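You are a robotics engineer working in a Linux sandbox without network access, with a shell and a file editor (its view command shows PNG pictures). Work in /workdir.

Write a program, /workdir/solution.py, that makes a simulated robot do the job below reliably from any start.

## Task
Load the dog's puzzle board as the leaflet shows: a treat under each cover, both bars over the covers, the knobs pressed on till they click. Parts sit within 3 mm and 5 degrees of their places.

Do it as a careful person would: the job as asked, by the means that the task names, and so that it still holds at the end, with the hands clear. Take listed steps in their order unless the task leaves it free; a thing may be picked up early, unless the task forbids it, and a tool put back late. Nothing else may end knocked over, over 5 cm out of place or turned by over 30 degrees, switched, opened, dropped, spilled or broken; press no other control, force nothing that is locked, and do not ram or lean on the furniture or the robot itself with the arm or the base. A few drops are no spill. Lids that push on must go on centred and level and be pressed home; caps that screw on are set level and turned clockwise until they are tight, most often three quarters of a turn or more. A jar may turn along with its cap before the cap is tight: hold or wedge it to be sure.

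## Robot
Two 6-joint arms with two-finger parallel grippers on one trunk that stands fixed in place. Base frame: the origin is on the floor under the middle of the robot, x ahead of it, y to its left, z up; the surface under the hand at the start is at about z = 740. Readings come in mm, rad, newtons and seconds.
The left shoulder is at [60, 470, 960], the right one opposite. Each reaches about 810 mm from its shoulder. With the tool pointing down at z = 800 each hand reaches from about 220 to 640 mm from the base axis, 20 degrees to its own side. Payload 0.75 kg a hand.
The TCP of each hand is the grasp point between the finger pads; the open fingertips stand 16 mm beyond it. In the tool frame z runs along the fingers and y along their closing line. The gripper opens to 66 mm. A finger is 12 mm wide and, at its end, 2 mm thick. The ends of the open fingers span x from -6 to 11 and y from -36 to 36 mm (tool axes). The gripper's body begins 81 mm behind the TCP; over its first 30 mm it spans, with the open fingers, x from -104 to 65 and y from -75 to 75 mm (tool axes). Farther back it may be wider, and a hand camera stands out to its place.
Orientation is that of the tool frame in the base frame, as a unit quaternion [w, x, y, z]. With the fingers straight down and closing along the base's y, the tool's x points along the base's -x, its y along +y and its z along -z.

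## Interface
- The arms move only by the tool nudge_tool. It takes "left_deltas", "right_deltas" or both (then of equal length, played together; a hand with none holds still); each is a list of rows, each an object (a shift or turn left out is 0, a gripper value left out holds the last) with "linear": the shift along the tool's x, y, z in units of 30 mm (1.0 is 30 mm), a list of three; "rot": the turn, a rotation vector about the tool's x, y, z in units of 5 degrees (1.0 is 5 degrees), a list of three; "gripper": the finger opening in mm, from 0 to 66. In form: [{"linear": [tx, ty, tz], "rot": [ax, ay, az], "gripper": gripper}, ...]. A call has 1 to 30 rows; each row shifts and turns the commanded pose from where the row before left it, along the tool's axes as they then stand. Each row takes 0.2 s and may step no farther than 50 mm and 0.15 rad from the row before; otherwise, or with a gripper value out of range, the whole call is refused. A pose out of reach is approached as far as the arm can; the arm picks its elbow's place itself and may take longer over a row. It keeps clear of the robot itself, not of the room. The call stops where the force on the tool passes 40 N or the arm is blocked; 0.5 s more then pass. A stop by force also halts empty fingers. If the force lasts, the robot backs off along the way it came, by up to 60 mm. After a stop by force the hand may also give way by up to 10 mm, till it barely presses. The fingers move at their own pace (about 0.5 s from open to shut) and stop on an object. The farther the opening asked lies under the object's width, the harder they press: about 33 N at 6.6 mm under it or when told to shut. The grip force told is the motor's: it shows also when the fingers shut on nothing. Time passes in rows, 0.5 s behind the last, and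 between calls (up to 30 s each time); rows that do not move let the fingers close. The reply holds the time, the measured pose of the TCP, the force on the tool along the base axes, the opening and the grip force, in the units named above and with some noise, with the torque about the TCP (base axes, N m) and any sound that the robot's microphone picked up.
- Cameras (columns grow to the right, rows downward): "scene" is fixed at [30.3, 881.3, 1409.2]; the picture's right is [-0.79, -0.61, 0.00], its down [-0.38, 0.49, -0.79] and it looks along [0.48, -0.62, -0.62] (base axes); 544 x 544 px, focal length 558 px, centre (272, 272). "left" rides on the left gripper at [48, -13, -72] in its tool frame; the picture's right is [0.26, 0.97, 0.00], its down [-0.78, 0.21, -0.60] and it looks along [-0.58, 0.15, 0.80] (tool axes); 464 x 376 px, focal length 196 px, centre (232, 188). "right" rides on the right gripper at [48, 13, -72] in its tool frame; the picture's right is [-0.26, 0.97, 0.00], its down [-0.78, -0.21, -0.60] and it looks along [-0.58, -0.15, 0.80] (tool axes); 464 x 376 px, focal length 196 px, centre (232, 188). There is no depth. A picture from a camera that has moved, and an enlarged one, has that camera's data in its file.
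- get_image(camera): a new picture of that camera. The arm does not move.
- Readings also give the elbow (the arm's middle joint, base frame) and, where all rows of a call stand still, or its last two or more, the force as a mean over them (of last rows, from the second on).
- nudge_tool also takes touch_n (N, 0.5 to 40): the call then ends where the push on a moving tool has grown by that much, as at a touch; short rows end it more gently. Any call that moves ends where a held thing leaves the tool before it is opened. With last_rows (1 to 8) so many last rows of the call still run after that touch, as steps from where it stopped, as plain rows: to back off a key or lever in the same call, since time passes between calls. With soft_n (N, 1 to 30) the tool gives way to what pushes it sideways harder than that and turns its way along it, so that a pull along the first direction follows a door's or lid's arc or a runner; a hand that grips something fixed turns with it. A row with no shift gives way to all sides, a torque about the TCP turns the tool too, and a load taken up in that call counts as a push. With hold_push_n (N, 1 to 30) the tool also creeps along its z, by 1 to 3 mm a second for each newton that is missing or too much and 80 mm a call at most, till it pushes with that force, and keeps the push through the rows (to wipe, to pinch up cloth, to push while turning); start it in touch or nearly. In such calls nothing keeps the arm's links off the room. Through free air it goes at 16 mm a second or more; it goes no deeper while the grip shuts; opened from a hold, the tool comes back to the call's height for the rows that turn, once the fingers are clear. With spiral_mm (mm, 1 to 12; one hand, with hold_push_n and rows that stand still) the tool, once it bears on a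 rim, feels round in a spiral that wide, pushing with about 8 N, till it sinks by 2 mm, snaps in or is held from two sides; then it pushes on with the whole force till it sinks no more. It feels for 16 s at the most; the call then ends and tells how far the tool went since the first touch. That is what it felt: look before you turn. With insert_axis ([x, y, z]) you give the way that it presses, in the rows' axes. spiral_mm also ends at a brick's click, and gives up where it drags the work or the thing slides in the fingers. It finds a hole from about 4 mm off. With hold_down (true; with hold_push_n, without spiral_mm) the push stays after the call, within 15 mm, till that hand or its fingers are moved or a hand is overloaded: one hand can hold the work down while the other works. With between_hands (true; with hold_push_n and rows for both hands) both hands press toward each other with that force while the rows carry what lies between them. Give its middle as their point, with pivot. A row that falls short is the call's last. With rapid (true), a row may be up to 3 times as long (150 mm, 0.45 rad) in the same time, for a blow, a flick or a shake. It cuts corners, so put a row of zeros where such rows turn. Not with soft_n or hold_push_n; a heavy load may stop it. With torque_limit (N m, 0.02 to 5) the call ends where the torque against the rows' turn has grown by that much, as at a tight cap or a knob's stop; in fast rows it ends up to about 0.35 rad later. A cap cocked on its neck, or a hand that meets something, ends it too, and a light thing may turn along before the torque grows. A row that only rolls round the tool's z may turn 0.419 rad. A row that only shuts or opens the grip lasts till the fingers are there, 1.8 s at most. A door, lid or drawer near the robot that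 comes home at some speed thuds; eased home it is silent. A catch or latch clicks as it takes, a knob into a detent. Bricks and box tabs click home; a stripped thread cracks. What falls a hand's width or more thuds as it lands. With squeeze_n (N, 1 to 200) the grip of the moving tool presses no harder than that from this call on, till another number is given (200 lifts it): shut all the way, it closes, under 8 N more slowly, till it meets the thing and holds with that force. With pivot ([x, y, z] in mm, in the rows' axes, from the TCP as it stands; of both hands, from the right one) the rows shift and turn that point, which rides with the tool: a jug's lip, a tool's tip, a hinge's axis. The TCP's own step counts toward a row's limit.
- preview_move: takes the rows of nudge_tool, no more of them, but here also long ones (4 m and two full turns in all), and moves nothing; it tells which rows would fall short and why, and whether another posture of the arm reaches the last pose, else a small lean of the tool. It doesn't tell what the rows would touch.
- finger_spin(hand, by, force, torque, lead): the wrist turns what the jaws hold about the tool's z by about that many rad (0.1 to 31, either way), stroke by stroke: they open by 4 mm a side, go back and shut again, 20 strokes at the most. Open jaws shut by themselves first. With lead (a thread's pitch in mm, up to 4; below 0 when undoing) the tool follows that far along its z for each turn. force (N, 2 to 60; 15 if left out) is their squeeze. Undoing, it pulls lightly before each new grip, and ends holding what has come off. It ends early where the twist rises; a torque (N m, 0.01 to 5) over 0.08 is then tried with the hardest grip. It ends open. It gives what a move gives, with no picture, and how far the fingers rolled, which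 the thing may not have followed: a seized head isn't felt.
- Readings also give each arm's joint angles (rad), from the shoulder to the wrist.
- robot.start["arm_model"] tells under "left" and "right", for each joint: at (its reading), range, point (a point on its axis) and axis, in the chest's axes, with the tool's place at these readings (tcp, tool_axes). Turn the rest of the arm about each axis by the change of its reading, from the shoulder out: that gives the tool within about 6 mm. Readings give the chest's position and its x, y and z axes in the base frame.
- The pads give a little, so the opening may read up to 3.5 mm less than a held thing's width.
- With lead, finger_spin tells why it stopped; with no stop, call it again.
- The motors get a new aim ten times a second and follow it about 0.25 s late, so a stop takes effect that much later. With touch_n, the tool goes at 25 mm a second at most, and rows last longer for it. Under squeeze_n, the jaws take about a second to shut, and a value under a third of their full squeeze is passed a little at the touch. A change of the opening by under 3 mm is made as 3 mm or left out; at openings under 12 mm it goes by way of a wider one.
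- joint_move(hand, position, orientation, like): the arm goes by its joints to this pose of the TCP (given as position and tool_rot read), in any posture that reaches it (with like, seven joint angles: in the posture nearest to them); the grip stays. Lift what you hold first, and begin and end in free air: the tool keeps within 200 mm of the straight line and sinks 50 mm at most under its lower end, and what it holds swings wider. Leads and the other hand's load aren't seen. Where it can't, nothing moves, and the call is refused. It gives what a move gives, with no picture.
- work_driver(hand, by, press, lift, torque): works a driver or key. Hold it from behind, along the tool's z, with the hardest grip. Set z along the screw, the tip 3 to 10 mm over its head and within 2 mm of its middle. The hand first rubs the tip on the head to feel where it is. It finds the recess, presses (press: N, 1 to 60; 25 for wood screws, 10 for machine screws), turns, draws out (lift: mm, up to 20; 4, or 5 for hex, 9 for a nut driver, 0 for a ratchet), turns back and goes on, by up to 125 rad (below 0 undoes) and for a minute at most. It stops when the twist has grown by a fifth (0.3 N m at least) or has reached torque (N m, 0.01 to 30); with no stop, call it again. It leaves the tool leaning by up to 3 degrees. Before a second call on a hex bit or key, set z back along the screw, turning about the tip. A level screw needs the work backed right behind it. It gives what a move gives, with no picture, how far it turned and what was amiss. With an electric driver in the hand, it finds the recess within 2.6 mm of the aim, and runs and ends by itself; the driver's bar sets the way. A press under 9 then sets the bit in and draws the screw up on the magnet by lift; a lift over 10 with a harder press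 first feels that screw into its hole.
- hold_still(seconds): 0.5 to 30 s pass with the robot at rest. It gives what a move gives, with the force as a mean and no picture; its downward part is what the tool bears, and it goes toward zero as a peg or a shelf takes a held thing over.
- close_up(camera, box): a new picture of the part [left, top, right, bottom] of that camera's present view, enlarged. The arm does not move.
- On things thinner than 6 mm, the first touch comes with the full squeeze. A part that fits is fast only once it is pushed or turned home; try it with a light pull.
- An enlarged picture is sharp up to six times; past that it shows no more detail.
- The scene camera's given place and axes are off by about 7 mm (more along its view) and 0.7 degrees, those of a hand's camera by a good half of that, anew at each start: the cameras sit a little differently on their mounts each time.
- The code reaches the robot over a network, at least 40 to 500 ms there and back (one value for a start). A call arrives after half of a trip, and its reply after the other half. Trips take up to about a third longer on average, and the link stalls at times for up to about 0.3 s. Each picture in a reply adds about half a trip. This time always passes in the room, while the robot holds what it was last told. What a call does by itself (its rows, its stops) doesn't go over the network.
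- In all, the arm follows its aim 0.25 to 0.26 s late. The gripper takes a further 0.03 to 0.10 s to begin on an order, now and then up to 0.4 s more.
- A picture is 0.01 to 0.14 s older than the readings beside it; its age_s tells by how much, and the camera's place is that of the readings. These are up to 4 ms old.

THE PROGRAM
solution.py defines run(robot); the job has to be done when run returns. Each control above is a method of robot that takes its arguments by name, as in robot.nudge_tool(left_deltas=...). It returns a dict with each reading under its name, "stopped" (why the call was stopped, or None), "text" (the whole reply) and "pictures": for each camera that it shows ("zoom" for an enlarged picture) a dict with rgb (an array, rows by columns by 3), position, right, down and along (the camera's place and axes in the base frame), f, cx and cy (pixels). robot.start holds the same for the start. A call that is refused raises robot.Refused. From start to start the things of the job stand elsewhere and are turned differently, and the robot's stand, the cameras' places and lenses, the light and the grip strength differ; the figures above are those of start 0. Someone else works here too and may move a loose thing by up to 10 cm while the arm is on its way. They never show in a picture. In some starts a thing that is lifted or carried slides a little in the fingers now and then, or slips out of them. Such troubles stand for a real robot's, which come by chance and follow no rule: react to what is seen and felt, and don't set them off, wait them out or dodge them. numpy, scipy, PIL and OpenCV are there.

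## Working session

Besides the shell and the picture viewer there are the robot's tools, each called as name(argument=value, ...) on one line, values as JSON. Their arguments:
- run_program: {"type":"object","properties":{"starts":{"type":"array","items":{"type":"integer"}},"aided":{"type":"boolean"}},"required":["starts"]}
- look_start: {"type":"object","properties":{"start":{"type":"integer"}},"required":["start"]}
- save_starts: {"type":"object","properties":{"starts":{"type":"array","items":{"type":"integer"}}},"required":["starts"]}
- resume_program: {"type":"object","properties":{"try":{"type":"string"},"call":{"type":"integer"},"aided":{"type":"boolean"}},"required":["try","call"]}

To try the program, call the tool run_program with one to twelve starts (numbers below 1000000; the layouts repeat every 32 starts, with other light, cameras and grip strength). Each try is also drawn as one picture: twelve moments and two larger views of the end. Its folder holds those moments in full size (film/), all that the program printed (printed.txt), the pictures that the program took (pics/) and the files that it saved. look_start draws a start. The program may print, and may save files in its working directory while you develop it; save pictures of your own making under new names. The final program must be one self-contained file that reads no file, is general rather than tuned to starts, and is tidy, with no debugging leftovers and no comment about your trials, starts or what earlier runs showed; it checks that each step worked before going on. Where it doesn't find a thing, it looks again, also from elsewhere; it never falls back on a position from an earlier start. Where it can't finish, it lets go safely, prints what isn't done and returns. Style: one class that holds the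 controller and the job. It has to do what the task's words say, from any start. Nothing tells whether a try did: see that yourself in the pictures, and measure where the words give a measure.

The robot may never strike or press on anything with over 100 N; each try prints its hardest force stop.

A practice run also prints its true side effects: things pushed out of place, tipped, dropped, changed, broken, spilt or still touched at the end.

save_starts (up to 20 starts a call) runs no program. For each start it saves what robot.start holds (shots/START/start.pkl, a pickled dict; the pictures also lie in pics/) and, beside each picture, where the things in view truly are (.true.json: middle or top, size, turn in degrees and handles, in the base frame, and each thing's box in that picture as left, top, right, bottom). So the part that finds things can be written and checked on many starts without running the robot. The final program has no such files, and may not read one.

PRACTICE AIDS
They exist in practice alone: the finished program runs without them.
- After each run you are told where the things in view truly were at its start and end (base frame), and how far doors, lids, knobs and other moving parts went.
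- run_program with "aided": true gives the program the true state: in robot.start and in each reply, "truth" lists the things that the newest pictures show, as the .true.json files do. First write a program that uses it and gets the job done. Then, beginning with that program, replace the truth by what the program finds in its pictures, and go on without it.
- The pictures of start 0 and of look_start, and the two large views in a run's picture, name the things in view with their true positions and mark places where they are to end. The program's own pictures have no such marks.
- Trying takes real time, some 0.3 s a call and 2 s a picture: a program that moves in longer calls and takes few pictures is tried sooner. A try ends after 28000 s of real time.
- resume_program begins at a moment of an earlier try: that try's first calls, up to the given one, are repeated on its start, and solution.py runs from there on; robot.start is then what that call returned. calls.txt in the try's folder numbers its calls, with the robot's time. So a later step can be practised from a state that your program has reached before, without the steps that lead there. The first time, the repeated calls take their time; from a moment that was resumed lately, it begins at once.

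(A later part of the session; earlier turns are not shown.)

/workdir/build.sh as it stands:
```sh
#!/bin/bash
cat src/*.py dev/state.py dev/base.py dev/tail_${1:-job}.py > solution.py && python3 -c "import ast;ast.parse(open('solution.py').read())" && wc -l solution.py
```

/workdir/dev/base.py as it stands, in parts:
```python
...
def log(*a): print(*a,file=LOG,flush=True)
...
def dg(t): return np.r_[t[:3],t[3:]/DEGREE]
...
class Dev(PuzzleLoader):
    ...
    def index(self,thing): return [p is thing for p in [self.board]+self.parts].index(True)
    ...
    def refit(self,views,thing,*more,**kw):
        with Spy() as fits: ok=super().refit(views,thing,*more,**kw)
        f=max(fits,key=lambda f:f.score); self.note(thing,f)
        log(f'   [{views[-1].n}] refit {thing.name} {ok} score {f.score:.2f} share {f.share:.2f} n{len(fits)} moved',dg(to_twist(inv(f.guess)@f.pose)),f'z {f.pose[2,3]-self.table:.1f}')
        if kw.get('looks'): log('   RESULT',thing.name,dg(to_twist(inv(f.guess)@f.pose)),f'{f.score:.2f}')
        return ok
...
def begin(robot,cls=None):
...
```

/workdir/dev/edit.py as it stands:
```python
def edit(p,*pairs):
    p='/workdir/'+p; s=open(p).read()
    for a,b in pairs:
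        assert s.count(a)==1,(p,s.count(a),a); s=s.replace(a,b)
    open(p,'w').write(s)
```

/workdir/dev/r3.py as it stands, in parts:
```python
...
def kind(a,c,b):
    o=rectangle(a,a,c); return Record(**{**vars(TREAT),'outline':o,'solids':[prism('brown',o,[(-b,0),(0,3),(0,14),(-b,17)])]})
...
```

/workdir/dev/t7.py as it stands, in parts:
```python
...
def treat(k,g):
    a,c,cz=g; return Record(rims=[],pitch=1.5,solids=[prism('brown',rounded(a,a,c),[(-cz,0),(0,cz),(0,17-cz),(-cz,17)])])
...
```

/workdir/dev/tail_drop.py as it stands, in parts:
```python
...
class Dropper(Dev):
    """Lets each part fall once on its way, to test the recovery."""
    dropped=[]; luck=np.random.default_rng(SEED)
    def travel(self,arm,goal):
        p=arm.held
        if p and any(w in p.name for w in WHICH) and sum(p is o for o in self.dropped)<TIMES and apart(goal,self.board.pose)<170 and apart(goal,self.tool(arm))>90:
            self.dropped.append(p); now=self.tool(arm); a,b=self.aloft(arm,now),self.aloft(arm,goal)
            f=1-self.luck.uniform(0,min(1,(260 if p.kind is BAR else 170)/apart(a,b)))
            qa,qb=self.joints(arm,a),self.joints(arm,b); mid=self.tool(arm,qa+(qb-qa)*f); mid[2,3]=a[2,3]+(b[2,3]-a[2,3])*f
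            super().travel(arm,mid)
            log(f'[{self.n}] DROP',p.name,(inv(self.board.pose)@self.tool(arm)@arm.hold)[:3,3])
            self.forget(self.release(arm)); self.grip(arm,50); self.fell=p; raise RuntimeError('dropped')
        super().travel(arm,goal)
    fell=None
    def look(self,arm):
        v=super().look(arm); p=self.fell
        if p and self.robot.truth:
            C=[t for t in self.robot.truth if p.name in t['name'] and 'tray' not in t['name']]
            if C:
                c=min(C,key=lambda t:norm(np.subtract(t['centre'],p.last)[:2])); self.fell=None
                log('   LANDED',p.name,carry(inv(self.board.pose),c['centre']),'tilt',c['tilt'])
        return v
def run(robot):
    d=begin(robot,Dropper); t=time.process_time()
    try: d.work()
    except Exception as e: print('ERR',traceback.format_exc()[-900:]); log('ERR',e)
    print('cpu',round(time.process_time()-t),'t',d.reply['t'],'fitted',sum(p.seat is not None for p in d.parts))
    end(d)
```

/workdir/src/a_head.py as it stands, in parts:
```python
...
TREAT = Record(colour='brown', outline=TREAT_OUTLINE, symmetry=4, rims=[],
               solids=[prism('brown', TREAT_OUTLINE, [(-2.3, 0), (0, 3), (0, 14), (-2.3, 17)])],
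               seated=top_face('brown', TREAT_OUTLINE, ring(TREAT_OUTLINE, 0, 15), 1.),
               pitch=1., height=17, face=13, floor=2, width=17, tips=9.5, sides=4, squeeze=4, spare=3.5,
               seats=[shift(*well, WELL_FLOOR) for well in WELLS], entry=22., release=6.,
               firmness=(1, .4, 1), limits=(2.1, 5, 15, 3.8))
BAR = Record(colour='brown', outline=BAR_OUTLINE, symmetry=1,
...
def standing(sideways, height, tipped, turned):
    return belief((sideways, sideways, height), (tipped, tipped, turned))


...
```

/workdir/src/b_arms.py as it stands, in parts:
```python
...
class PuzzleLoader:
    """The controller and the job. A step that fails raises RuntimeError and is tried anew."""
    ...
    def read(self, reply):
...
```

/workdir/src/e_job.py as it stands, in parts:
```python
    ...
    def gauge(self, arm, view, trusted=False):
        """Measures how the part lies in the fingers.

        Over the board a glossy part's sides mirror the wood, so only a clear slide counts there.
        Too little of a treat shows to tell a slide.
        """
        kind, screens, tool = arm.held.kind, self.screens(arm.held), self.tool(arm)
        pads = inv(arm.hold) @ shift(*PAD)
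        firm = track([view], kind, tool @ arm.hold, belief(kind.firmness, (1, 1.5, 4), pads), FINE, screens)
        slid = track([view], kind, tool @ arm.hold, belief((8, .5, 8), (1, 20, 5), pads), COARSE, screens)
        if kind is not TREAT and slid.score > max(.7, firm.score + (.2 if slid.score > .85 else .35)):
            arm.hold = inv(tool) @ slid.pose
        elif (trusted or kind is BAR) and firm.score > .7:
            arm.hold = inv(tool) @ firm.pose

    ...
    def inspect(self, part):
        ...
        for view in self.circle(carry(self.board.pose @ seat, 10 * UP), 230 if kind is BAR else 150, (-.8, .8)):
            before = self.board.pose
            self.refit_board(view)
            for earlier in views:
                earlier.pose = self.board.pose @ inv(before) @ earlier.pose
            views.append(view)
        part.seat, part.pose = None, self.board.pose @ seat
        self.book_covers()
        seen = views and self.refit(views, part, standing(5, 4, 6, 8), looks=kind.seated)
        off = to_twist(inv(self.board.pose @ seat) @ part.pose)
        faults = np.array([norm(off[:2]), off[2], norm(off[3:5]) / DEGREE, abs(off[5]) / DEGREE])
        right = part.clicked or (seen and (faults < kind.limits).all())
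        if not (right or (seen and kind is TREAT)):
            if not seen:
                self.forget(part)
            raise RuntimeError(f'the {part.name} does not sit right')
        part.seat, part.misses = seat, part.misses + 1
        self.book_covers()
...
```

View /workdir/tmp/a.png

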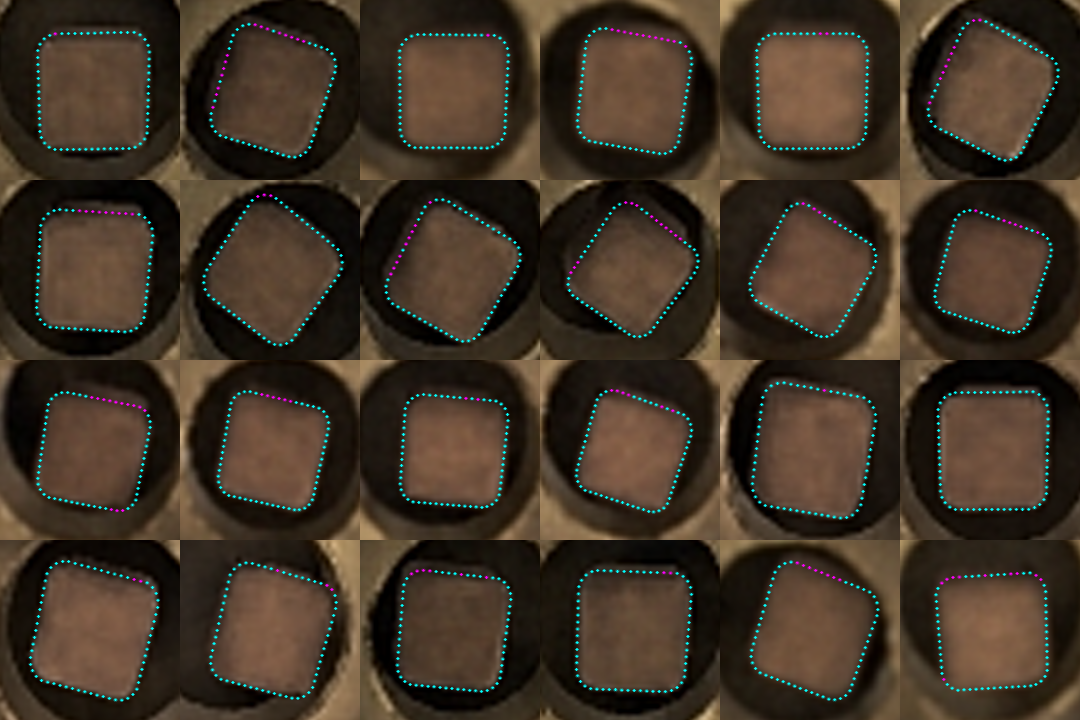

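```bash
cd /workdir && python3 - <<'E'
exec(open('dev/edit.py').read())
edit('src/a_head.py',("limits=(2.1, 5, 15, 3.8)","limits=(2, 5, 15, 3.3)"))
edit('src/e_job.py',
("        seen = views and self.refit(views, part, standing(5, 4, 6, 8), looks=kind.seated)\n",
 "        prior = standing(5, .7, .5, 15) if kind is TREAT else standing(5, 4, 6, 8)\n        seen = views and self.refit(views, part, prior, looks=kind.seated)\n"),
("slid.score > .85","slid.score > .93"))
s=open('dev/tail_drop.py').read()
s=s.replace("dropped=[]; luck=np.random.default_rng(SEED)","dropped=[]")
s=s.replace("if p and any(w in p.name for w in WHICH) and sum(p is o for o in self.dropped)<TIMES and","if p and self.index(p) in self.which and not any(p is o for o in self.dropped) and")
s=s.replace("d=begin(robot,Dropper);","d=begin(robot,Dropper); d.luck=np.random.default_rng(int(robot.start['pictures']['scene']['rgb'].sum())); d.which=[d.luck.integers(1,7),d.luck.integers(7,13),d.luck.integers(13,15),d.luck.integers(15,17)];")
s=s.replace("self.fell=p;","self.fell=p;")
open('dev/tail_drop.py','w').write(s)
E
cat >> dev/base.py <<'E'
_centre=PuzzleLoader.centre
def centre(self,treat,off): log(f'[{self.n}] CENTRE',treat.seat[:2,3],dg(off)); _centre(self,treat,off)
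Dev.centre=centre
E
./build.sh drop
```

```text
1619 solution.py
```

run_program(starts=[0,1,2,3,4,5], aided=true)

```text
start 0: the program ran to its end; ended at 1624 s after 834 calls; force stops 2, the hardest at 40 N; side effects: none; picture: runs/028_start0/film.png
truly, at the start (base frame, mm): puzzle board middle [469.0, 145.0, 775.0], turned -33.0 degrees; dog treat middle [437.0, -296.0, 752.0], turned -51.0 degrees; dog treat middle [463.0, -337.0, 752.0], turned -70.0 degrees; dog treat middle [478.0, -271.0, 752.0], turned -54.0 degrees; dog treat middle [503.0, -311.0, 752.0], turned -43.0 degrees; dog treat middle [518.0, -245.0, 752.0], turned -63.0 degrees; dog treat middle [544.0, -286.0, 752.0], turned -48.0 degrees; round cover middle [653.0, 558.0, 759.0], turned 33.0 degrees; square cover middle [771.0, 435.0, 759.0], turned 139.0 degrees; triangle cover middle [664.0, 383.0, 759.0], turned 167.0 degrees; hexagon cover middle [504.0, 640.0, 759.0], turned -110.0 degrees; oval cover middle [349.0, 434.0, 759.0], turned -105.0 degrees; pentagon cover middle [451.0, 376.0, 759.0], turned 173.0 degrees; lock bar middle [570.0, -80.0, 747.0], turned 10.0 degrees; lock bar middle [533.0, -158.0, 747.0], turned -177.0 degrees; lock knob middle [520.0, 368.0, 753.0], turned -47.0 degrees
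truly, at the end (base frame, mm): puzzle board middle [351.0, 42.0, 775.0], turned 6.0 degrees; round cover middle [252.0, -14.0, 789.0], turned -60.0 degrees; square cover middle [325.0, -6.0, 790.0], turned 6.0 degrees; triangle cover middle [396.0, -2.0, 789.0], turned 126.0 degrees; hexagon cover middle [452.0, 99.0, 789.0], turned -174.0 degrees; oval cover middle [376.0, 91.0, 789.0], turned -174.0 degrees; pentagon cover middle [300.0, 80.0, 789.0], turned 150.0 degrees; lock bar middle [341.0, 87.0, 790.0], turned -174.0 degrees; lock bar middle [363.0, -2.0, 791.0], turned -174.0 degrees; lock knob middle [231.0, 76.0, 811.0], turned -86.0 degrees; lock knob middle [471.0, 9.0, 811.0], turned -165.0 degrees; treat tray middle [491.0, -291.0, 746.0], turned -58.0 degrees
Setback: the left arm was stopped: stopped in row 15 (left hand): the force on the tool passed its limit at 40 N (the readings are from after the stop); the commanded pose is now the measured one.
Setback: the left arm was stopped: stopped in row 29 (left hand): the force on the tool passed its limit at 40 N (the readings are from after the stop); the commanded pose is now the measured one.
Setback: dropped.
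Setback: dropped.
Setback: dropped.
Setback: the bar did not go in.
Setback: the bar did not go in.
Setback: dropped.
The puzzle board is loaded.
cpu 137 t 1623.5 fitted 16

start 1: the program ran to its end; ended at 1473 s after 717 calls; force stops 0; side effects: none; picture: runs/028_start1/film.png
truly, at the start (base frame, mm): puzzle board middle [465.0, 49.0, 775.0], turned -27.0 degrees; dog treat middle [412.0, -367.0, 752.0], turned -84.0 degrees; dog treat middle [411.0, -415.0, 752.0], turned -103.0 degrees; dog treat middle [460.0, -368.0, 752.0], turned -87.0 degrees; dog treat middle [459.0, -416.0, 752.0], turned -76.0 degrees; dog treat middle [508.0, -369.0, 752.0], turned -96.0 degrees; dog treat middle [507.0, -417.0, 752.0], turned -81.0 degrees; round cover middle [614.0, 312.0, 759.0], turned -66.0 degrees; square cover middle [751.0, 341.0, 759.0], turned -109.0 degrees; triangle cover middle [480.0, 269.0, 759.0], turned -99.0 degrees; hexagon cover middle [278.0, 362.0, 759.0], turned -116.0 degrees; oval cover middle [505.0, 489.0, 759.0], turned -9.0 degrees; pentagon cover middle [537.0, 391.0, 759.0], turned 86.0 degrees; lock bar middle [478.0, -154.0, 747.0], turned -7.0 degrees; lock bar middle [546.0, -244.0, 747.0], turned 4.0 degrees; lock knob middle [710.0, 416.0, 753.0], turned 1.0 degrees
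truly, at the end (base frame, mm): puzzle board middle [368.0, 29.0, 775.0], turned -9.0 degrees; round cover middle [257.0, 0.0, 789.0], turned -97.0 degrees; square cover middle [332.0, -11.0, 789.0], turned -99.0 degrees; triangle cover middle [411.0, -26.0, 789.0], turned -129.0 degrees; hexagon cover middle [480.0, 58.0, 789.0], turned 111.0 degrees; oval cover middle [404.0, 70.0, 789.0], turned -11.0 degrees; pentagon cover middle [327.0, 83.0, 789.0], turned 64.0 degrees; lock bar middle [367.0, -16.0, 790.0], turned -9.0 degrees; lock bar middle [380.0, -111.0, 747.0], turned -7.0 degrees; lock knob middle [710.0, 416.0, 753.0], turned 1.0 degrees; lock knob middle [656.0, 470.0, 753.0], turned -112.0 degrees; treat tray middle [460.0, -392.0, 746.0], turned -91.0 degrees
Setback: dropped.
Setback: there is no way to grip the treat.
Setback: there is no way to grip the treat.
Setback: the treat is not where it was.
Setback: there is no way to grip the treat.
Setback: dropped.
Setback: dropped.
Setback: there is no way to grip the bar.
Setback: there is no way to grip the bar.
Setback: there is no way to grip the bar.
Setback: there is no way to grip the bar.
Setback: there is no way to grip the bar.
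Setback: there is no way to grip the bar.
Setback: there is no way to grip the bar.
Setback: there is no way to grip the bar.
Setback: there is no way to grip the bar.
Setback: there is no way to grip the bar.
Setback: there is no way to grip the bar.
Setback: there is no way to grip the bar.
Setback: there is no way to grip the bar.
Setback: there is no way to grip the bar.
Not fitted: bar, knob, knob.
cpu 304 t 1472.9 fitted 13

start 2: the program ran to its end; ended at 1641 s after 804 calls; force stops 0; side effects: none; picture: runs/028_start2/film.png
truly, at the start (base frame, mm): puzzle board middle [527.0, -41.0, 775.0], turned 4.0 degrees; dog treat middle [557.0, -343.0, 752.0], turned -89.0 degrees; dog treat middle [552.0, -391.0, 752.0], turned -108.0 degrees; dog treat middle [605.0, -348.0, 752.0], turned -92.0 degrees; dog treat middle [599.0, -396.0, 752.0], turned -81.0 degrees; dog treat middle [652.0, -353.0, 752.0], turned -101.0 degrees; dog treat middle [647.0, -401.0, 752.0], turned -86.0 degrees; round cover middle [555.0, 331.0, 759.0], turned -99.0 degrees; square cover middle [531.0, 500.0, 759.0], turned 94.0 degrees; triangle cover middle [773.0, 379.0, 759.0], turned -8.0 degrees; hexagon cover middle [504.0, 152.0, 759.0], turned -127.0 degrees; oval cover middle [662.0, 400.0, 759.0], turned -143.0 degrees; pentagon cover middle [419.0, 361.0, 759.0], turned 9.0 degrees; lock bar middle [614.0, -204.0, 747.0], turned 4.0 degrees; lock bar middle [768.0, -417.0, 747.0], turned -93.0 degrees; lock knob middle [481.0, 289.0, 753.0], turned -25.0 degrees
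truly, at the end (base frame, mm): puzzle board middle [384.0, 32.0, 775.0], turned -33.0 degrees; round cover middle [270.0, 53.0, 789.0], turned -140.0 degrees; square cover middle [333.0, 11.0, 789.0], turned 57.0 degrees; triangle cover middle [400.0, -37.0, 789.0], turned -154.0 degrees; hexagon cover middle [497.0, 13.0, 789.0], turned -154.0 degrees; oval cover middle [434.0, 54.0, 789.0], turned 148.0 degrees; pentagon cover middle [372.0, 99.0, 789.0], turned -34.0 degrees; lock bar middle [363.0, -10.0, 790.0], turned -33.0 degrees; lock bar middle [729.0, -418.0, 747.0], turned -105.0 degrees; lock knob middle [481.0, 289.0, 753.0], turned -25.0 degrees; lock knob middle [554.0, 264.0, 753.0], turned 156.0 degrees; treat tray middle [602.0, -372.0, 746.0], turned -96.0 degrees
Setback: dropped.
Setback: there is no way to grip the treat.
A treat lies 1.0 mm and 8 degrees off in its well.
Setback: dropped.
Setback: dropped.
Setback: there is no way to grip the bar.
Setback: there is no way to grip the bar.
Setback: there is no way to grip the bar.
Setback: there is no way to grip the bar.
Setback: there is no way to grip the bar.
Setback: there is no way to grip the bar.
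Setback: there is no way to grip the bar.
Setback: there is no way to grip the bar.
Setback: there is no way to grip the bar.
Setback: there is no way to grip the bar.
Setback: there is no way to grip the bar.
Setback: there is no way to grip the bar.
Setback: there is no way to grip the bar.
Setback: there is no way to grip the bar.
Setback: there is no way to grip the bar.
Not fitted: bar, knob, knob.
cpu 245 t 1641.2 fitted 13

start 3: the program ran to its end; ended at 2598 s after 1162 calls; force stops 0; side effects: none; picture: runs/028_start3/film.png
truly, at the start (base frame, mm): puzzle board middle [540.0, 58.0, 775.0], turned -90.0 degrees; dog treat middle [482.0, -292.0, 752.0], turned -96.0 degrees; dog treat middle [472.0, -339.0, 752.0], turned -115.0 degrees; dog treat middle [529.0, -303.0, 752.0], turned -99.0 degrees; dog treat middle [519.0, -350.0, 752.0], turned -88.0 degrees; dog treat middle [576.0, -314.0, 752.0], turned -108.0 degrees; dog treat middle [565.0, -360.0, 752.0], turned -93.0 degrees; round cover middle [593.0, 299.0, 759.0], turned -101.0 degrees; square cover middle [447.0, 362.0, 759.0], turned -115.0 degrees; triangle cover middle [543.0, 429.0, 759.0], turned 20.0 degrees; hexagon cover middle [653.0, 452.0, 759.0], turned -150.0 degrees; oval cover middle [490.0, 562.0, 759.0], turned 169.0 degrees; pentagon cover middle [341.0, 467.0, 759.0], turned 153.0 degrees; lock bar middle [503.0, -139.0, 747.0], turned 175.0 degrees; lock bar middle [555.0, -200.0, 747.0], turned 180.0 degrees; lock knob middle [752.0, 377.0, 753.0], turned 79.0 degrees
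truly, at the end (base frame, mm): puzzle board middle [351.0, 58.0, 775.0], turned -71.0 degrees; round cover middle [274.0, 144.0, 789.0], turned -140.0 degrees; square cover middle [298.0, 72.0, 789.0], turned -71.0 degrees; triangle cover middle [328.0, 2.0, 789.0], turned -70.0 degrees; hexagon cover middle [430.0, -27.0, 789.0], turned 169.0 degrees; oval cover middle [405.0, 46.0, 789.0], turned 110.0 degrees; pentagon cover middle [378.0, 114.0, 789.0], turned 144.0 degrees; lock bar middle [311.0, 39.0, 790.0], turned -71.0 degrees; lock bar middle [394.0, 79.0, 790.0], turned 109.0 degrees; lock knob middle [357.0, 183.0, 811.0], turned 102.0 degrees; lock knob middle [346.0, -66.0, 811.0], turned -111.0 degrees; treat tray middle [524.0, -326.0, 746.0], turned -103.0 degrees
Setback: dropped.
Setback: dropped.
Setback: the fingers were held up at the square cover.
Setback: the square cover is not where it was.
Setback: a part has slipped out of the right hand.
Setback: dropped.
The puzzle board is loaded.
cpu 252 t 2597.6 fitted 16

start 4: the program ran to its end; ended at 2007 s after 972 calls; force stops 0; side effects: none; picture: runs/028_start4/film.png
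truly, at the start (base frame, mm): puzzle board middle [398.0, -10.0, 775.0], turned 107.0 degrees; dog treat middle [408.0, -413.0, 752.0], turned -86.0 degrees; dog treat middle [406.0, -461.0, 752.0], turned -105.0 degrees; dog treat middle [456.0, -416.0, 752.0], turned -89.0 degrees; dog treat middle [454.0, -464.0, 752.0], turned -78.0 degrees; dog treat middle [504.0, -418.0, 752.0], turned -98.0 degrees; dog treat middle [501.0, -466.0, 752.0], turned -83.0 degrees; round cover middle [517.0, 356.0, 759.0], turned 164.0 degrees; square cover middle [409.0, 376.0, 759.0], turned -67.0 degrees; triangle cover middle [579.0, 221.0, 759.0], turned 39.0 degrees; hexagon cover middle [386.0, 289.0, 759.0], turned -154.0 degrees; oval cover middle [749.0, 312.0, 759.0], turned 103.0 degrees; pentagon cover middle [648.0, 481.0, 759.0], turned -82.0 degrees; lock bar middle [639.0, -83.0, 747.0], turned -108.0 degrees; lock bar middle [394.0, -288.0, 747.0], turned -177.0 degrees; lock knob middle [592.0, 340.0, 753.0], turned -90.0 degrees
truly, at the end (base frame, mm): puzzle board middle [298.0, 9.0, 775.0], turned 90.0 degrees; round cover middle [342.0, -97.0, 789.0], turned 61.0 degrees; square cover middle [343.0, -21.0, 789.0], turned 180.0 degrees; triangle cover middle [347.0, 59.0, 789.0], turned -31.0 degrees; hexagon cover middle [253.0, 115.0, 789.0], turned 150.0 degrees; oval cover middle [253.0, 39.0, 789.0], turned 88.0 degrees; pentagon cover middle [253.0, -38.0, 789.0], turned -126.0 degrees; lock bar middle [344.0, 13.0, 790.0], turned 89.0 degrees; lock bar middle [251.0, 5.0, 790.0], turned -90.0 degrees; lock knob middle [345.0, 125.0, 811.0], turned -146.0 degrees; lock knob middle [359.0, -396.0, 755.0], turned 168.0 degrees; treat tray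 middle [455.0, -440.0, 746.0], turned -94.0 degrees
Setback: dropped.
Setback: dropped.
Setback: the oval cover is not where it was.
Setback: dropped.
Setback: dropped.
Setback: the knob is not where it was.
Setback: the knob is not where it was.
Setback: the knob is not where it was.
Setback: the knob is not where it was.
Setback: the knob was not gripped.
Setback: the knob is not where it was.
Setback: the knob is not where it was.
Setback: the knob is not where it was.
Not fitted: knob.
cpu 212 t 2006.8 fitted 15

start 5: the program ran to its end; ended at 2035 s after 943 calls; force stops 0; side effects: none; picture: runs/028_start5/film.png
truly, at the start (base frame, mm): puzzle board middle [451.0, -32.0, 775.0], turned -76.0 degrees; dog treat middle [596.0, -439.0, 752.0], turned -52.0 degrees; dog treat middle [621.0, -480.0, 752.0], turned -71.0 degrees; dog treat middle [637.0, -414.0, 752.0], turned -55.0 degrees; dog treat middle [662.0, -455.0, 752.0], turned -44.0 degrees; dog treat middle [678.0, -389.0, 752.0], turned -64.0 degrees; dog treat middle [703.0, -430.0, 752.0], turned -49.0 degrees; round cover middle [603.0, 229.0, 759.0], turned 104.0 degrees; square cover middle [479.0, 250.0, 759.0], turned 149.0 degrees; triangle cover middle [348.0, 211.0, 759.0], turned 164.0 degrees; hexagon cover middle [431.0, 401.0, 759.0], turned 142.0 degrees; oval cover middle [610.0, 396.0, 759.0], turned 175.0 degrees; pentagon cover middle [619.0, 487.0, 759.0], turned -84.0 degrees; lock bar middle [565.0, -235.0, 747.0], turned 0.0 degrees; lock bar middle [463.0, -294.0, 747.0], turned -179.0 degrees; lock knob middle [672.0, 176.0, 753.0], turned 10.0 degrees
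truly, at the end (base frame, mm): puzzle board middle [316.0, -3.0, 775.0], turned -95.0 degrees; dog treat middle [279.0, 106.0, 757.0], turned -6.0 degrees; round cover middle [508.0, 86.0, 756.0], turned -49.0 degrees; square cover middle [273.0, 31.0, 789.0], turned 85.0 degrees; triangle cover middle [263.0, -51.0, 789.0], turned 145.0 degrees; hexagon cover middle [352.0, -113.0, 789.0], turned 22.0 degrees; oval cover middle [360.0, -38.0, 789.0], turned 84.0 degrees; pentagon cover middle [367.0, 35.0, 789.0], turned -167.0 degrees; lock bar middle [565.0, -235.0, 747.0], turned 0.0 degrees; lock bar middle [463.0, -294.0, 747.0], turned -179.0 degrees; lock knob middle [672.0, 176.0, 753.0], turned 10.0 degrees; lock knob middle [627.0, 46.0, 753.0], turned -47.0 degrees
Setback: dropped.
Setback: dropped.
Setback: the round cover was not gripped.
Setback: the round cover was not gripped.
Setback: the round cover was not gripped.
Setback: the round cover is not where it was.
Setback: the round cover is not where it was.
Setback: the round cover was not gripped.
Setback: the round cover was not gripped.
Setback: the round cover was not gripped.
Setback: the round cover was not gripped.
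Setback: the round cover was not gripped.
Setback: the round cover was not gripped.
Setback: the round cover was not gripped.
Setback: the round cover was not gripped.
Setback: the round cover was not gripped.
Setback: the round cover was not gripped.
Setback: the round cover was not gripped.
Not fitted: round cover, bar, bar, knob, knob.
cpu 158 t 2035.0 fitted 11
```

```bash
cd /workdir; for s in 0 1 2 3; do echo == $s; grep -E "SETBACK|DRAG|SLID|FOUND|FORGOT|SETDOWN|SEARCH|DROP|LANDED|CENTRE" runs/028_start$s/log.txt | sed 's/array//g' | cut -c1-170 | awk '{k=$0; sub(/^\[[0-9]+\]/,"",k)} NR<62'; done
```

```text
== 0
DRAG board [468.5 146.0 740.6] -33 229 (([-103.6,  -46.6]), ([-84.0, -27.0]), ([400.5, 161.8]), -34)
DRAG board [405.0 161.9 740.8] -35 202 (([-103.6,  -46.7]), ([  70.3, -196.4]), ([350.2,  43.0]), -2)
[90] SETBACK the left arm was stopped: stopped in row 15 (left hand): the force on the tool passed its limit at 40 N (the readings are from after the stop); the commanded
DRAG board [402.5 149.0 740.4] -31 185 (([-103.6,  -47.1]), ([  50.7, -181.5]), ([351.4,  41.9]), -2)
[103] SETBACK the left arm was stopped: stopped in row 29 (left hand): the force on the tool passed its limit at 40 N (the readings are from after the stop); the commande
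DRAG board [382.5 100.7 740.5] -12 122 (([-104.3,  -48.0]), ([  -6.2, -118.1]), ([346.6,  33.3]), 3)
DRAG board [353.5  40.3 741.2] 7 64 None
[134] DROP treat [-31.2 -92.1  99.0]
[135] SETBACK dropped
[135] SEARCH treat [334.3 -55.0 840.2] 0
   LANDED treat [  7.5 -87.0  46.8] tilt 90
   FOUND treat (([371.4, -44.1, 779.4]), 81, 0)
[304] SETDOWN treat
[312] SEARCH treat [341.7 192.9 741.6] 0
   FOUND treat (([340.4, 192.9, 741.8]), 62, 0)
[447] DROP round cover [41.8 -3.5 95.6]
[448] SETBACK dropped
[448] SEARCH round cover [395.5  41.2 835.9] 0
   LANDED round cover [36.5 -2.0 57.7] tilt 0
   FOUND round cover (([389.5,  42.5, 779.4]), -3, 0)
   [467] gauge SLID round cover 0.77 [ 0.5 -0.1 -0.6 -0.0  0.0  1.0] 0.99 [  3.9   0.0  -1.8   0.1 -12.7   1.4]
[527] SETDOWN square cover
[536] SEARCH square cover [501.6 490.6 740.6] 0
   FOUND square cover (([501.4, 489.2, 741.1]), -40, 0)
[589] DROP bar [ 45.9 -86.3 110.4]
[590] SETBACK dropped
[590] SEARCH bar [408.3 -40.0 850.4] 0
   LANDED bar [  41.7 -110.2   42.1] tilt 17
   FOUND bar (([410.7, -58.3, 780.6]), -117, 3)
[620] SETBACK the bar did not go in
[635] SETBACK the bar did not go in
[662] SETDOWN bar
[671] SEARCH bar [ 358.7 -153.9  740.3] 0
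   FOUND bar (([ 358.5, -154.2,  740.2]), -2, 1)
[767] DROP knob [199.2  96.2 106.2]
[768] SETBACK dropped
[768] SEARCH knob [539.0 160.2 846.2] 0
   LANDED knob [-115.4   45.8   70.9] tilt 0
   FOUND knob (([538.5, 157.3, 741.3]), 0, 0)
== 1
DRAG board [460.2  47.3 740.6] -27 140 (([-43.6,  45.3]), ([-110.8,  -99.1]), ([352.4,  22.8]), -9)
DRAG board [362.7  27.9 741.1] -9 57 None
[201] DROP treat [58.2 16.0 94.1]
[202] SETBACK dropped
[202] SEARCH treat [422.9  35.0 833.9] 0
   LANDED treat [57.6 13.8 48.3] tilt 0
   FOUND treat (([326.4, -13.3, 761.6]), 77, 9)
[209] SETBACK there is no way to grip the treat
[209] SEARCH treat [326.4 -13.3 761.6] 0
   FOUND treat (([253.7,  -4.4, 760.4]), 83, 2)
[215] SETBACK there is no way to grip the treat
[215] SEARCH treat [253.7  -4.4 760.4] 0
   FOUND treat (([463.5, -34.4, 779.5]), 28, 0)
[224] SETBACK the treat is not where it was
[224] SEARCH treat [463.5 -34.4 779.5] 0
   FOUND treat (([418.0,  30.6, 779.2]), 23, 0)
[262] CENTRE [30.0 46.0] [-2.1 -0.8  0.2  0.0 -0.0 -0.6]
[294] SETDOWN treat
[300] SEARCH treat [224.4 -94.2 737.1] 0
   FOUND treat (([250.1,  -4.7, 762.5]), -5, 26)
[307] SETBACK there is no way to grip the treat
[307] SEARCH treat [250.1  -4.7 762.5] 0
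   FOUND treat (([223.2, -95.5, 742.1]), 42, 0)
[422] DROP round cover [-15.7  -3.4  98.7]
[423] SETBACK dropped
[423] SEARCH round cover [346.8  26.9 838.2] 0
   LANDED round cover [-10.8  -1.4  58.6] tilt 0
   FOUND round cover (([346.5,  26.2, 778.9]), -3, 0)
[563] DROP bar [ 129.6 -138.2  102.5]
[564] SETBACK dropped
[564] SEARCH bar [ 469.4 -128.5  842.2] 0
   LANDED bar [ 126.3 -121.0    7.3] tilt 0
   FOUND bar (([ 465.4, -112.8,  741.7]), -10, 1)
DRAG bar [ 472.3 -153.0  741.0] -8 40 (([42.3,  0.8]), ([-49.4, -20.7]), ([ 424.3, -164.2]), -10)
[581] SEARCH bar [ 424.3 -164.2  740.6] 0
   FOUND bar (([ 425.5, -169.0,  742.4]), -14, 1)
DRAG bar [ 465.4 -112.8  741.7] -10 60 (([-33.9,   2.2]), ([-93.0, -15.6]), ([ 375.6, -111.9]), -8)
[631] SEARCH bar [ 375.6 -111.9  740.6] 0
   FOUND bar (([ 375.0, -113.2,  742.6]), -7, 1)
DRAG bar [ 375.0 -113.2  742.6] -7 0 None
[638] SETBACK there is no way to grip the bar
[638] SEARCH bar [ 375.0 -113.2  742.6] 0
   FOUND bar (([ 375.3, -113.2,  741.6]), -7, 1)
DRAG bar [ 375.3 -113.2  741.6] -7 0 None
[644] SETBACK there is no way to grip the bar
[644] SEARCH bar [ 375.3 -113.2  741.6] 0
   FOUND bar (([ 375.5, -113.0,  741.4]), -7, 0)
DRAG bar [ 375.5 -113.0  741.4] -7 0 None
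[650] SETBACK there is no way to grip the bar
[650] SEARCH bar [ 375.5 -113.0  741.4] 0
   FOUND bar (([ 375.5, -113.1,  741.8]), -7, 1)
DRAG bar [ 375.5 -113.1  741.8] -7 0 None
[656] SETBACK there is no way to grip the bar
[656] SEARCH bar [ 375.5 -113.1  741.8] 0
   FOUND bar (([ 375.3, -113.1,  742.4]), -7, 1)
DRAG bar [ 375.3 -113.1  742.4] -7 0 None
[662] SETBACK there is no way to grip the bar
[662] SEARCH bar [ 375.3 -113.1  742.4] 0
   FOUND bar (([ 375.2, -113.2,  742.4]), -7, 1)
DRAG bar [ 375.2 -113.2  742.4] -7 0 None
[668] SETBACK there is no way to grip the bar
== 2
DRAG board [529.8 -42.7 741.0] 4 213 (([-104.1,  -44.3]), ([-49.1,  96.2]), ([495.3,   4.3]), -13)
DRAG board [516.0  -1.7 741.6] -12 188 (([-105.3,  -44.5]), ([-169.4,   56.3]), ([379.6,  45.6]), -28)
DRAG board [409.4  41.1 741.3] -27 95 (([ 46.2, -44.7]), ([-43.1, -37.2]), ([376.8,  32.5]), -32)
DRAG board [386.2  30.2 741.2] -34 76 None
[196] CENTRE [-106.0  -46.0] [-2.2 -1.6  0.3  0.0 -0.0 -0.7]
[231] DROP treat [119.1  28.9  97.5]
[232] SETBACK dropped
[232] SEARCH treat [501.0 -12.3 837.6] 0
   LANDED treat [100.7  49.4  16.9] tilt 90
   FOUND treat (([496.7,  10.5, 763.1]), 24, 15)
[239] SETBACK there is no way to grip the treat
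[239] SEARCH treat [496.7  10.5 763.1] 0
   FOUND treat (([499.5,   9.2, 748.1]), -34, 0)
[249] CENTRE [106.0  46.0] [ -2.7   2.6   0.4  -0.1  -0.1 -30.4]
[269] CENTRE [106.0  46.0] [ -0.8   0.3   0.3  -0.0   0.1 -27.5]
[289] CENTRE [106.0  46.0] [ -2.3  -0.5   0.3  -0.0   0.1 -20.4]
[309] CENTRE [106.0  46.0] [ -2.2  -0.6   0.4  -0.0   0.1 -17.4]
[327] CENTRE [106.0  46.0] [ -0.1  -0.8   0.5  -0.0   0.1 -14.1]
[343] CENTRE [106.0  46.0] [ -0.2  -0.6   0.4   0.0   0.1 -11.5]
[491] DROP square cover [-24.4 -30.0  96.8]
[492] SETBACK dropped
[492] SEARCH square cover [349.3  19.1 837.1] 0
   LANDED square cover [-27.7 -34.7  57.7] tilt 0
   FOUND square cover (([346.9,  15.4, 778.9]), -33, 0)
[607] SETDOWN triangle cover
[615] SEARCH triangle cover [ 316.1 -134.7  740.4] 0
   FOUND triangle cover (([ 315.3, -135.7,  738.9]), 13, 0)
[666] DROP bar [165.8 -36.8 103.9]
[667] SETBACK dropped
[667] SEARCH bar [504.1 -92.7 843.5] 0
   LANDED bar [174.2 -74.9  39.5] tilt 166
   FOUND bar (([ 490.4, -131.1,  775.0]), -17, 15)
DRAG bar [ 769.0 -419.6  741.0] -92 231 (([41.1, -4.8]), ([  2.2, -50.7]), ([ 723.2, -420.0]), -98)
[712] SEARCH bar [ 723.2 -420.0  741.0] 0
   FOUND bar (([ 730.6, -421.0,  741.6]), -105, 1)
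DRAG bar [ 730.6 -421.0  741.6] -105 192 None
[719] SETBACK there is no way to grip the bar
[719] SEARCH bar [ 730.6 -421.0  741.6] 0
   FOUND bar (([ 731.3, -421.0,  741.1]), -105, 1)
DRAG bar [ 731.3 -421.0  741.1] -105 193 None
[725] SETBACK there is no way to grip the bar
[725] SEARCH bar [ 731.3 -421.0  741.1] 0
   FOUND bar (([ 731.2, -421.0,  741.1]), -105, 1)
DRAG bar [ 731.2 -421.0  741.1] -105 193 None
[731] SETBACK there is no way to grip the bar
[731] SEARCH bar [ 731.2 -421.0  741.1] 0
   FOUND bar (([ 731.3, -421.2,  741.2]), -105, 2)
DRAG bar [ 731.3 -421.2  741.2] -105 193 None
[737] SETBACK there is no way to grip the bar
[737] SEARCH bar [ 731.3 -421.2  741.2] 0
   FOUND bar (([ 730.9, -420.9,  741.0]), -105, 2)
DRAG bar [ 730.9 -420.9  741.0] -105 193 None
[743] SETBACK there is no way to grip the bar
[743] SEARCH bar [ 730.9 -420.9  741.0] 0
   FOUND bar (([ 731.2, -421.3,  741.1]), -105, 1)
DRAG bar [ 731.2 -421.3  741.1] -105 193 None
[749] SETBACK there is no way to grip the bar
[749] SEARCH bar [ 731.2 -421.3  741.1] 0
   FOUND bar (([ 731.0, -421.2,  741.2]), -105, 1)
DRAG bar [ 731.0 -421.2  741.2] -105 193 None
[755] SETBACK there is no way to grip the bar
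== 3
DRAG board [533.7  55.6 740.1] -90 223 (([-104.5,  -44.0]), ([ -42.8, -162.6]), ([420.3, 114.6]), -72)
DRAG board [426.5 114.5 740.6] -69 173 (([-27.7, -45.1]), ([  16.8, -107.3]), ([349.5,  76.1]), -62)
DRAG board [359.4  79.7 740.5] -61 99 (([106.1,  46.0]), ([ 21.6, -74.9]), ([332.3,  53.4]), -73)
DRAG board [345.3  57.3 741.0] -71 80 None
[150] DROP treat [106.6  46.1  94.2]
[151] SETBACK dropped
[151] SEARCH treat [423.6 -28.3 833.8] 0
   LANDED treat [107.6  52.6  17.4] tilt 0
   FOUND treat (([423.2, -27.7, 747.6]), -71, 0)
[256] CENTRE [-106.0  -46.0] [0.5 2.0 0.2 0.0 0.0 4.4]
[275] CENTRE [-106.0  -46.0] [-0.3  0.8  0.0 -0.0  0.0  4.2]
[326] CENTRE [-46.0  46.0] [ 2.8 -0.3 -0.0 -0.0  0.0  0.8]
[353] DROP square cover [-124.9   99.2   95.1]
[354] SETBACK dropped
[354] SEARCH square cover [398.7 207.2 835.4] 0
   LANDED square cover [-128.0  135.5   28.7] tilt 62
   FOUND square cover (([417.5, 205.9, 759.8]), 58, 62)
[370] SETBACK the fingers were held up at the square cover
[373] SETBACK the square cover is not where it was
[373] SEARCH square cover [417.5 206.2 760.3] 0
[380] SEARCH square cover [417.5 206.2 760.3] 1
   [517] gauge SLID hexagon cover 0.71 [ 2.2 -0.3  1.8 -0.0 -0.9 -0.5] 1.00 [ 1.7 -0.1  7.1 -0.1  0.2  0.0]
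[537] SEARCH square cover [417.5 206.2 760.3] 2
[564] SEARCH square cover [417.5 206.2 760.3] 3
[572] SEARCH square cover [417.5 206.2 760.3] 4
[578] SEARCH square cover [417.5 206.2 760.3] 5
[604] SEARCH square cover [417.5 206.2 760.3] 6
[611] SEARCH square cover [417.5 206.2 760.3] 7
[617] SEARCH square cover [417.5 206.2 760.3] 8
[642] SEARCH square cover [417.5 206.2 760.3] 9
[649] SEARCH square cover [417.5 206.2 760.3] 10
[655] SEARCH square cover [417.5 206.2 760.3] 11
[680] SEARCH square cover [417.5 206.2 760.3] 12
[688] SEARCH square cover [417.5 206.2 760.3] 13
[694] SEARCH square cover [417.5 206.2 760.3] 14
[719] SEARCH square cover [417.5 206.2 760.3] 15
[727] SEARCH square cover [417.5 206.2 760.3] 16
[733] SEARCH square cover [417.5 206.2 760.3] 17
[758] SEARCH square cover [417.5 206.2 760.3] 18
[766] SEARCH square cover [417.5 206.2 760.3] 19
[772] SEARCH square cover [417.5 206.2 760.3] 20
[798] SEARCH square cover [417.5 206.2 760.3] 21
[806] SEARCH square cover [417.5 206.2 760.3] 22
[812] SEARCH square cover [417.5 206.2 760.3] 23
[837] SEARCH square cover [417.5 206.2 760.3] 24
[844] SEARCH square cover [417.5 206.2 760.3] 25
[850] SEARCH square cover [417.5 206.2 760.3] 26
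[875] SEARCH square cover [417.5 206.2 760.3] 27
[883] SEARCH square cover [417.5 206.2 760.3] 28
   FOUND square cover (([421.4, 213.3, 762.7]), -2, 89)
[902] SETDOWN square cover
[910] SEARCH square cover [510.2 483.9 739.4] 0
   FOUND square cover (([509.4, 486.5, 740.1]), 28, 0)
[958] SETBACK a part has slipped out of the right hand
[958] SEARCH bar [ 544.6 -195.6  836.3] 0
   FOUND bar (([ 546.7, -202.0,  740.4]), -177, 1)
[1012] SETDOWN bar
[1019] SEARCH bar [ 497.4 -446.6  742.2] 0
   FOUND bar (([ 497.7, -446.5,  740.2]), 172, 1)
[1037] SETDOWN bar
[1047] SEARCH bar [ 513.0 -438.6  739.7] 0
```

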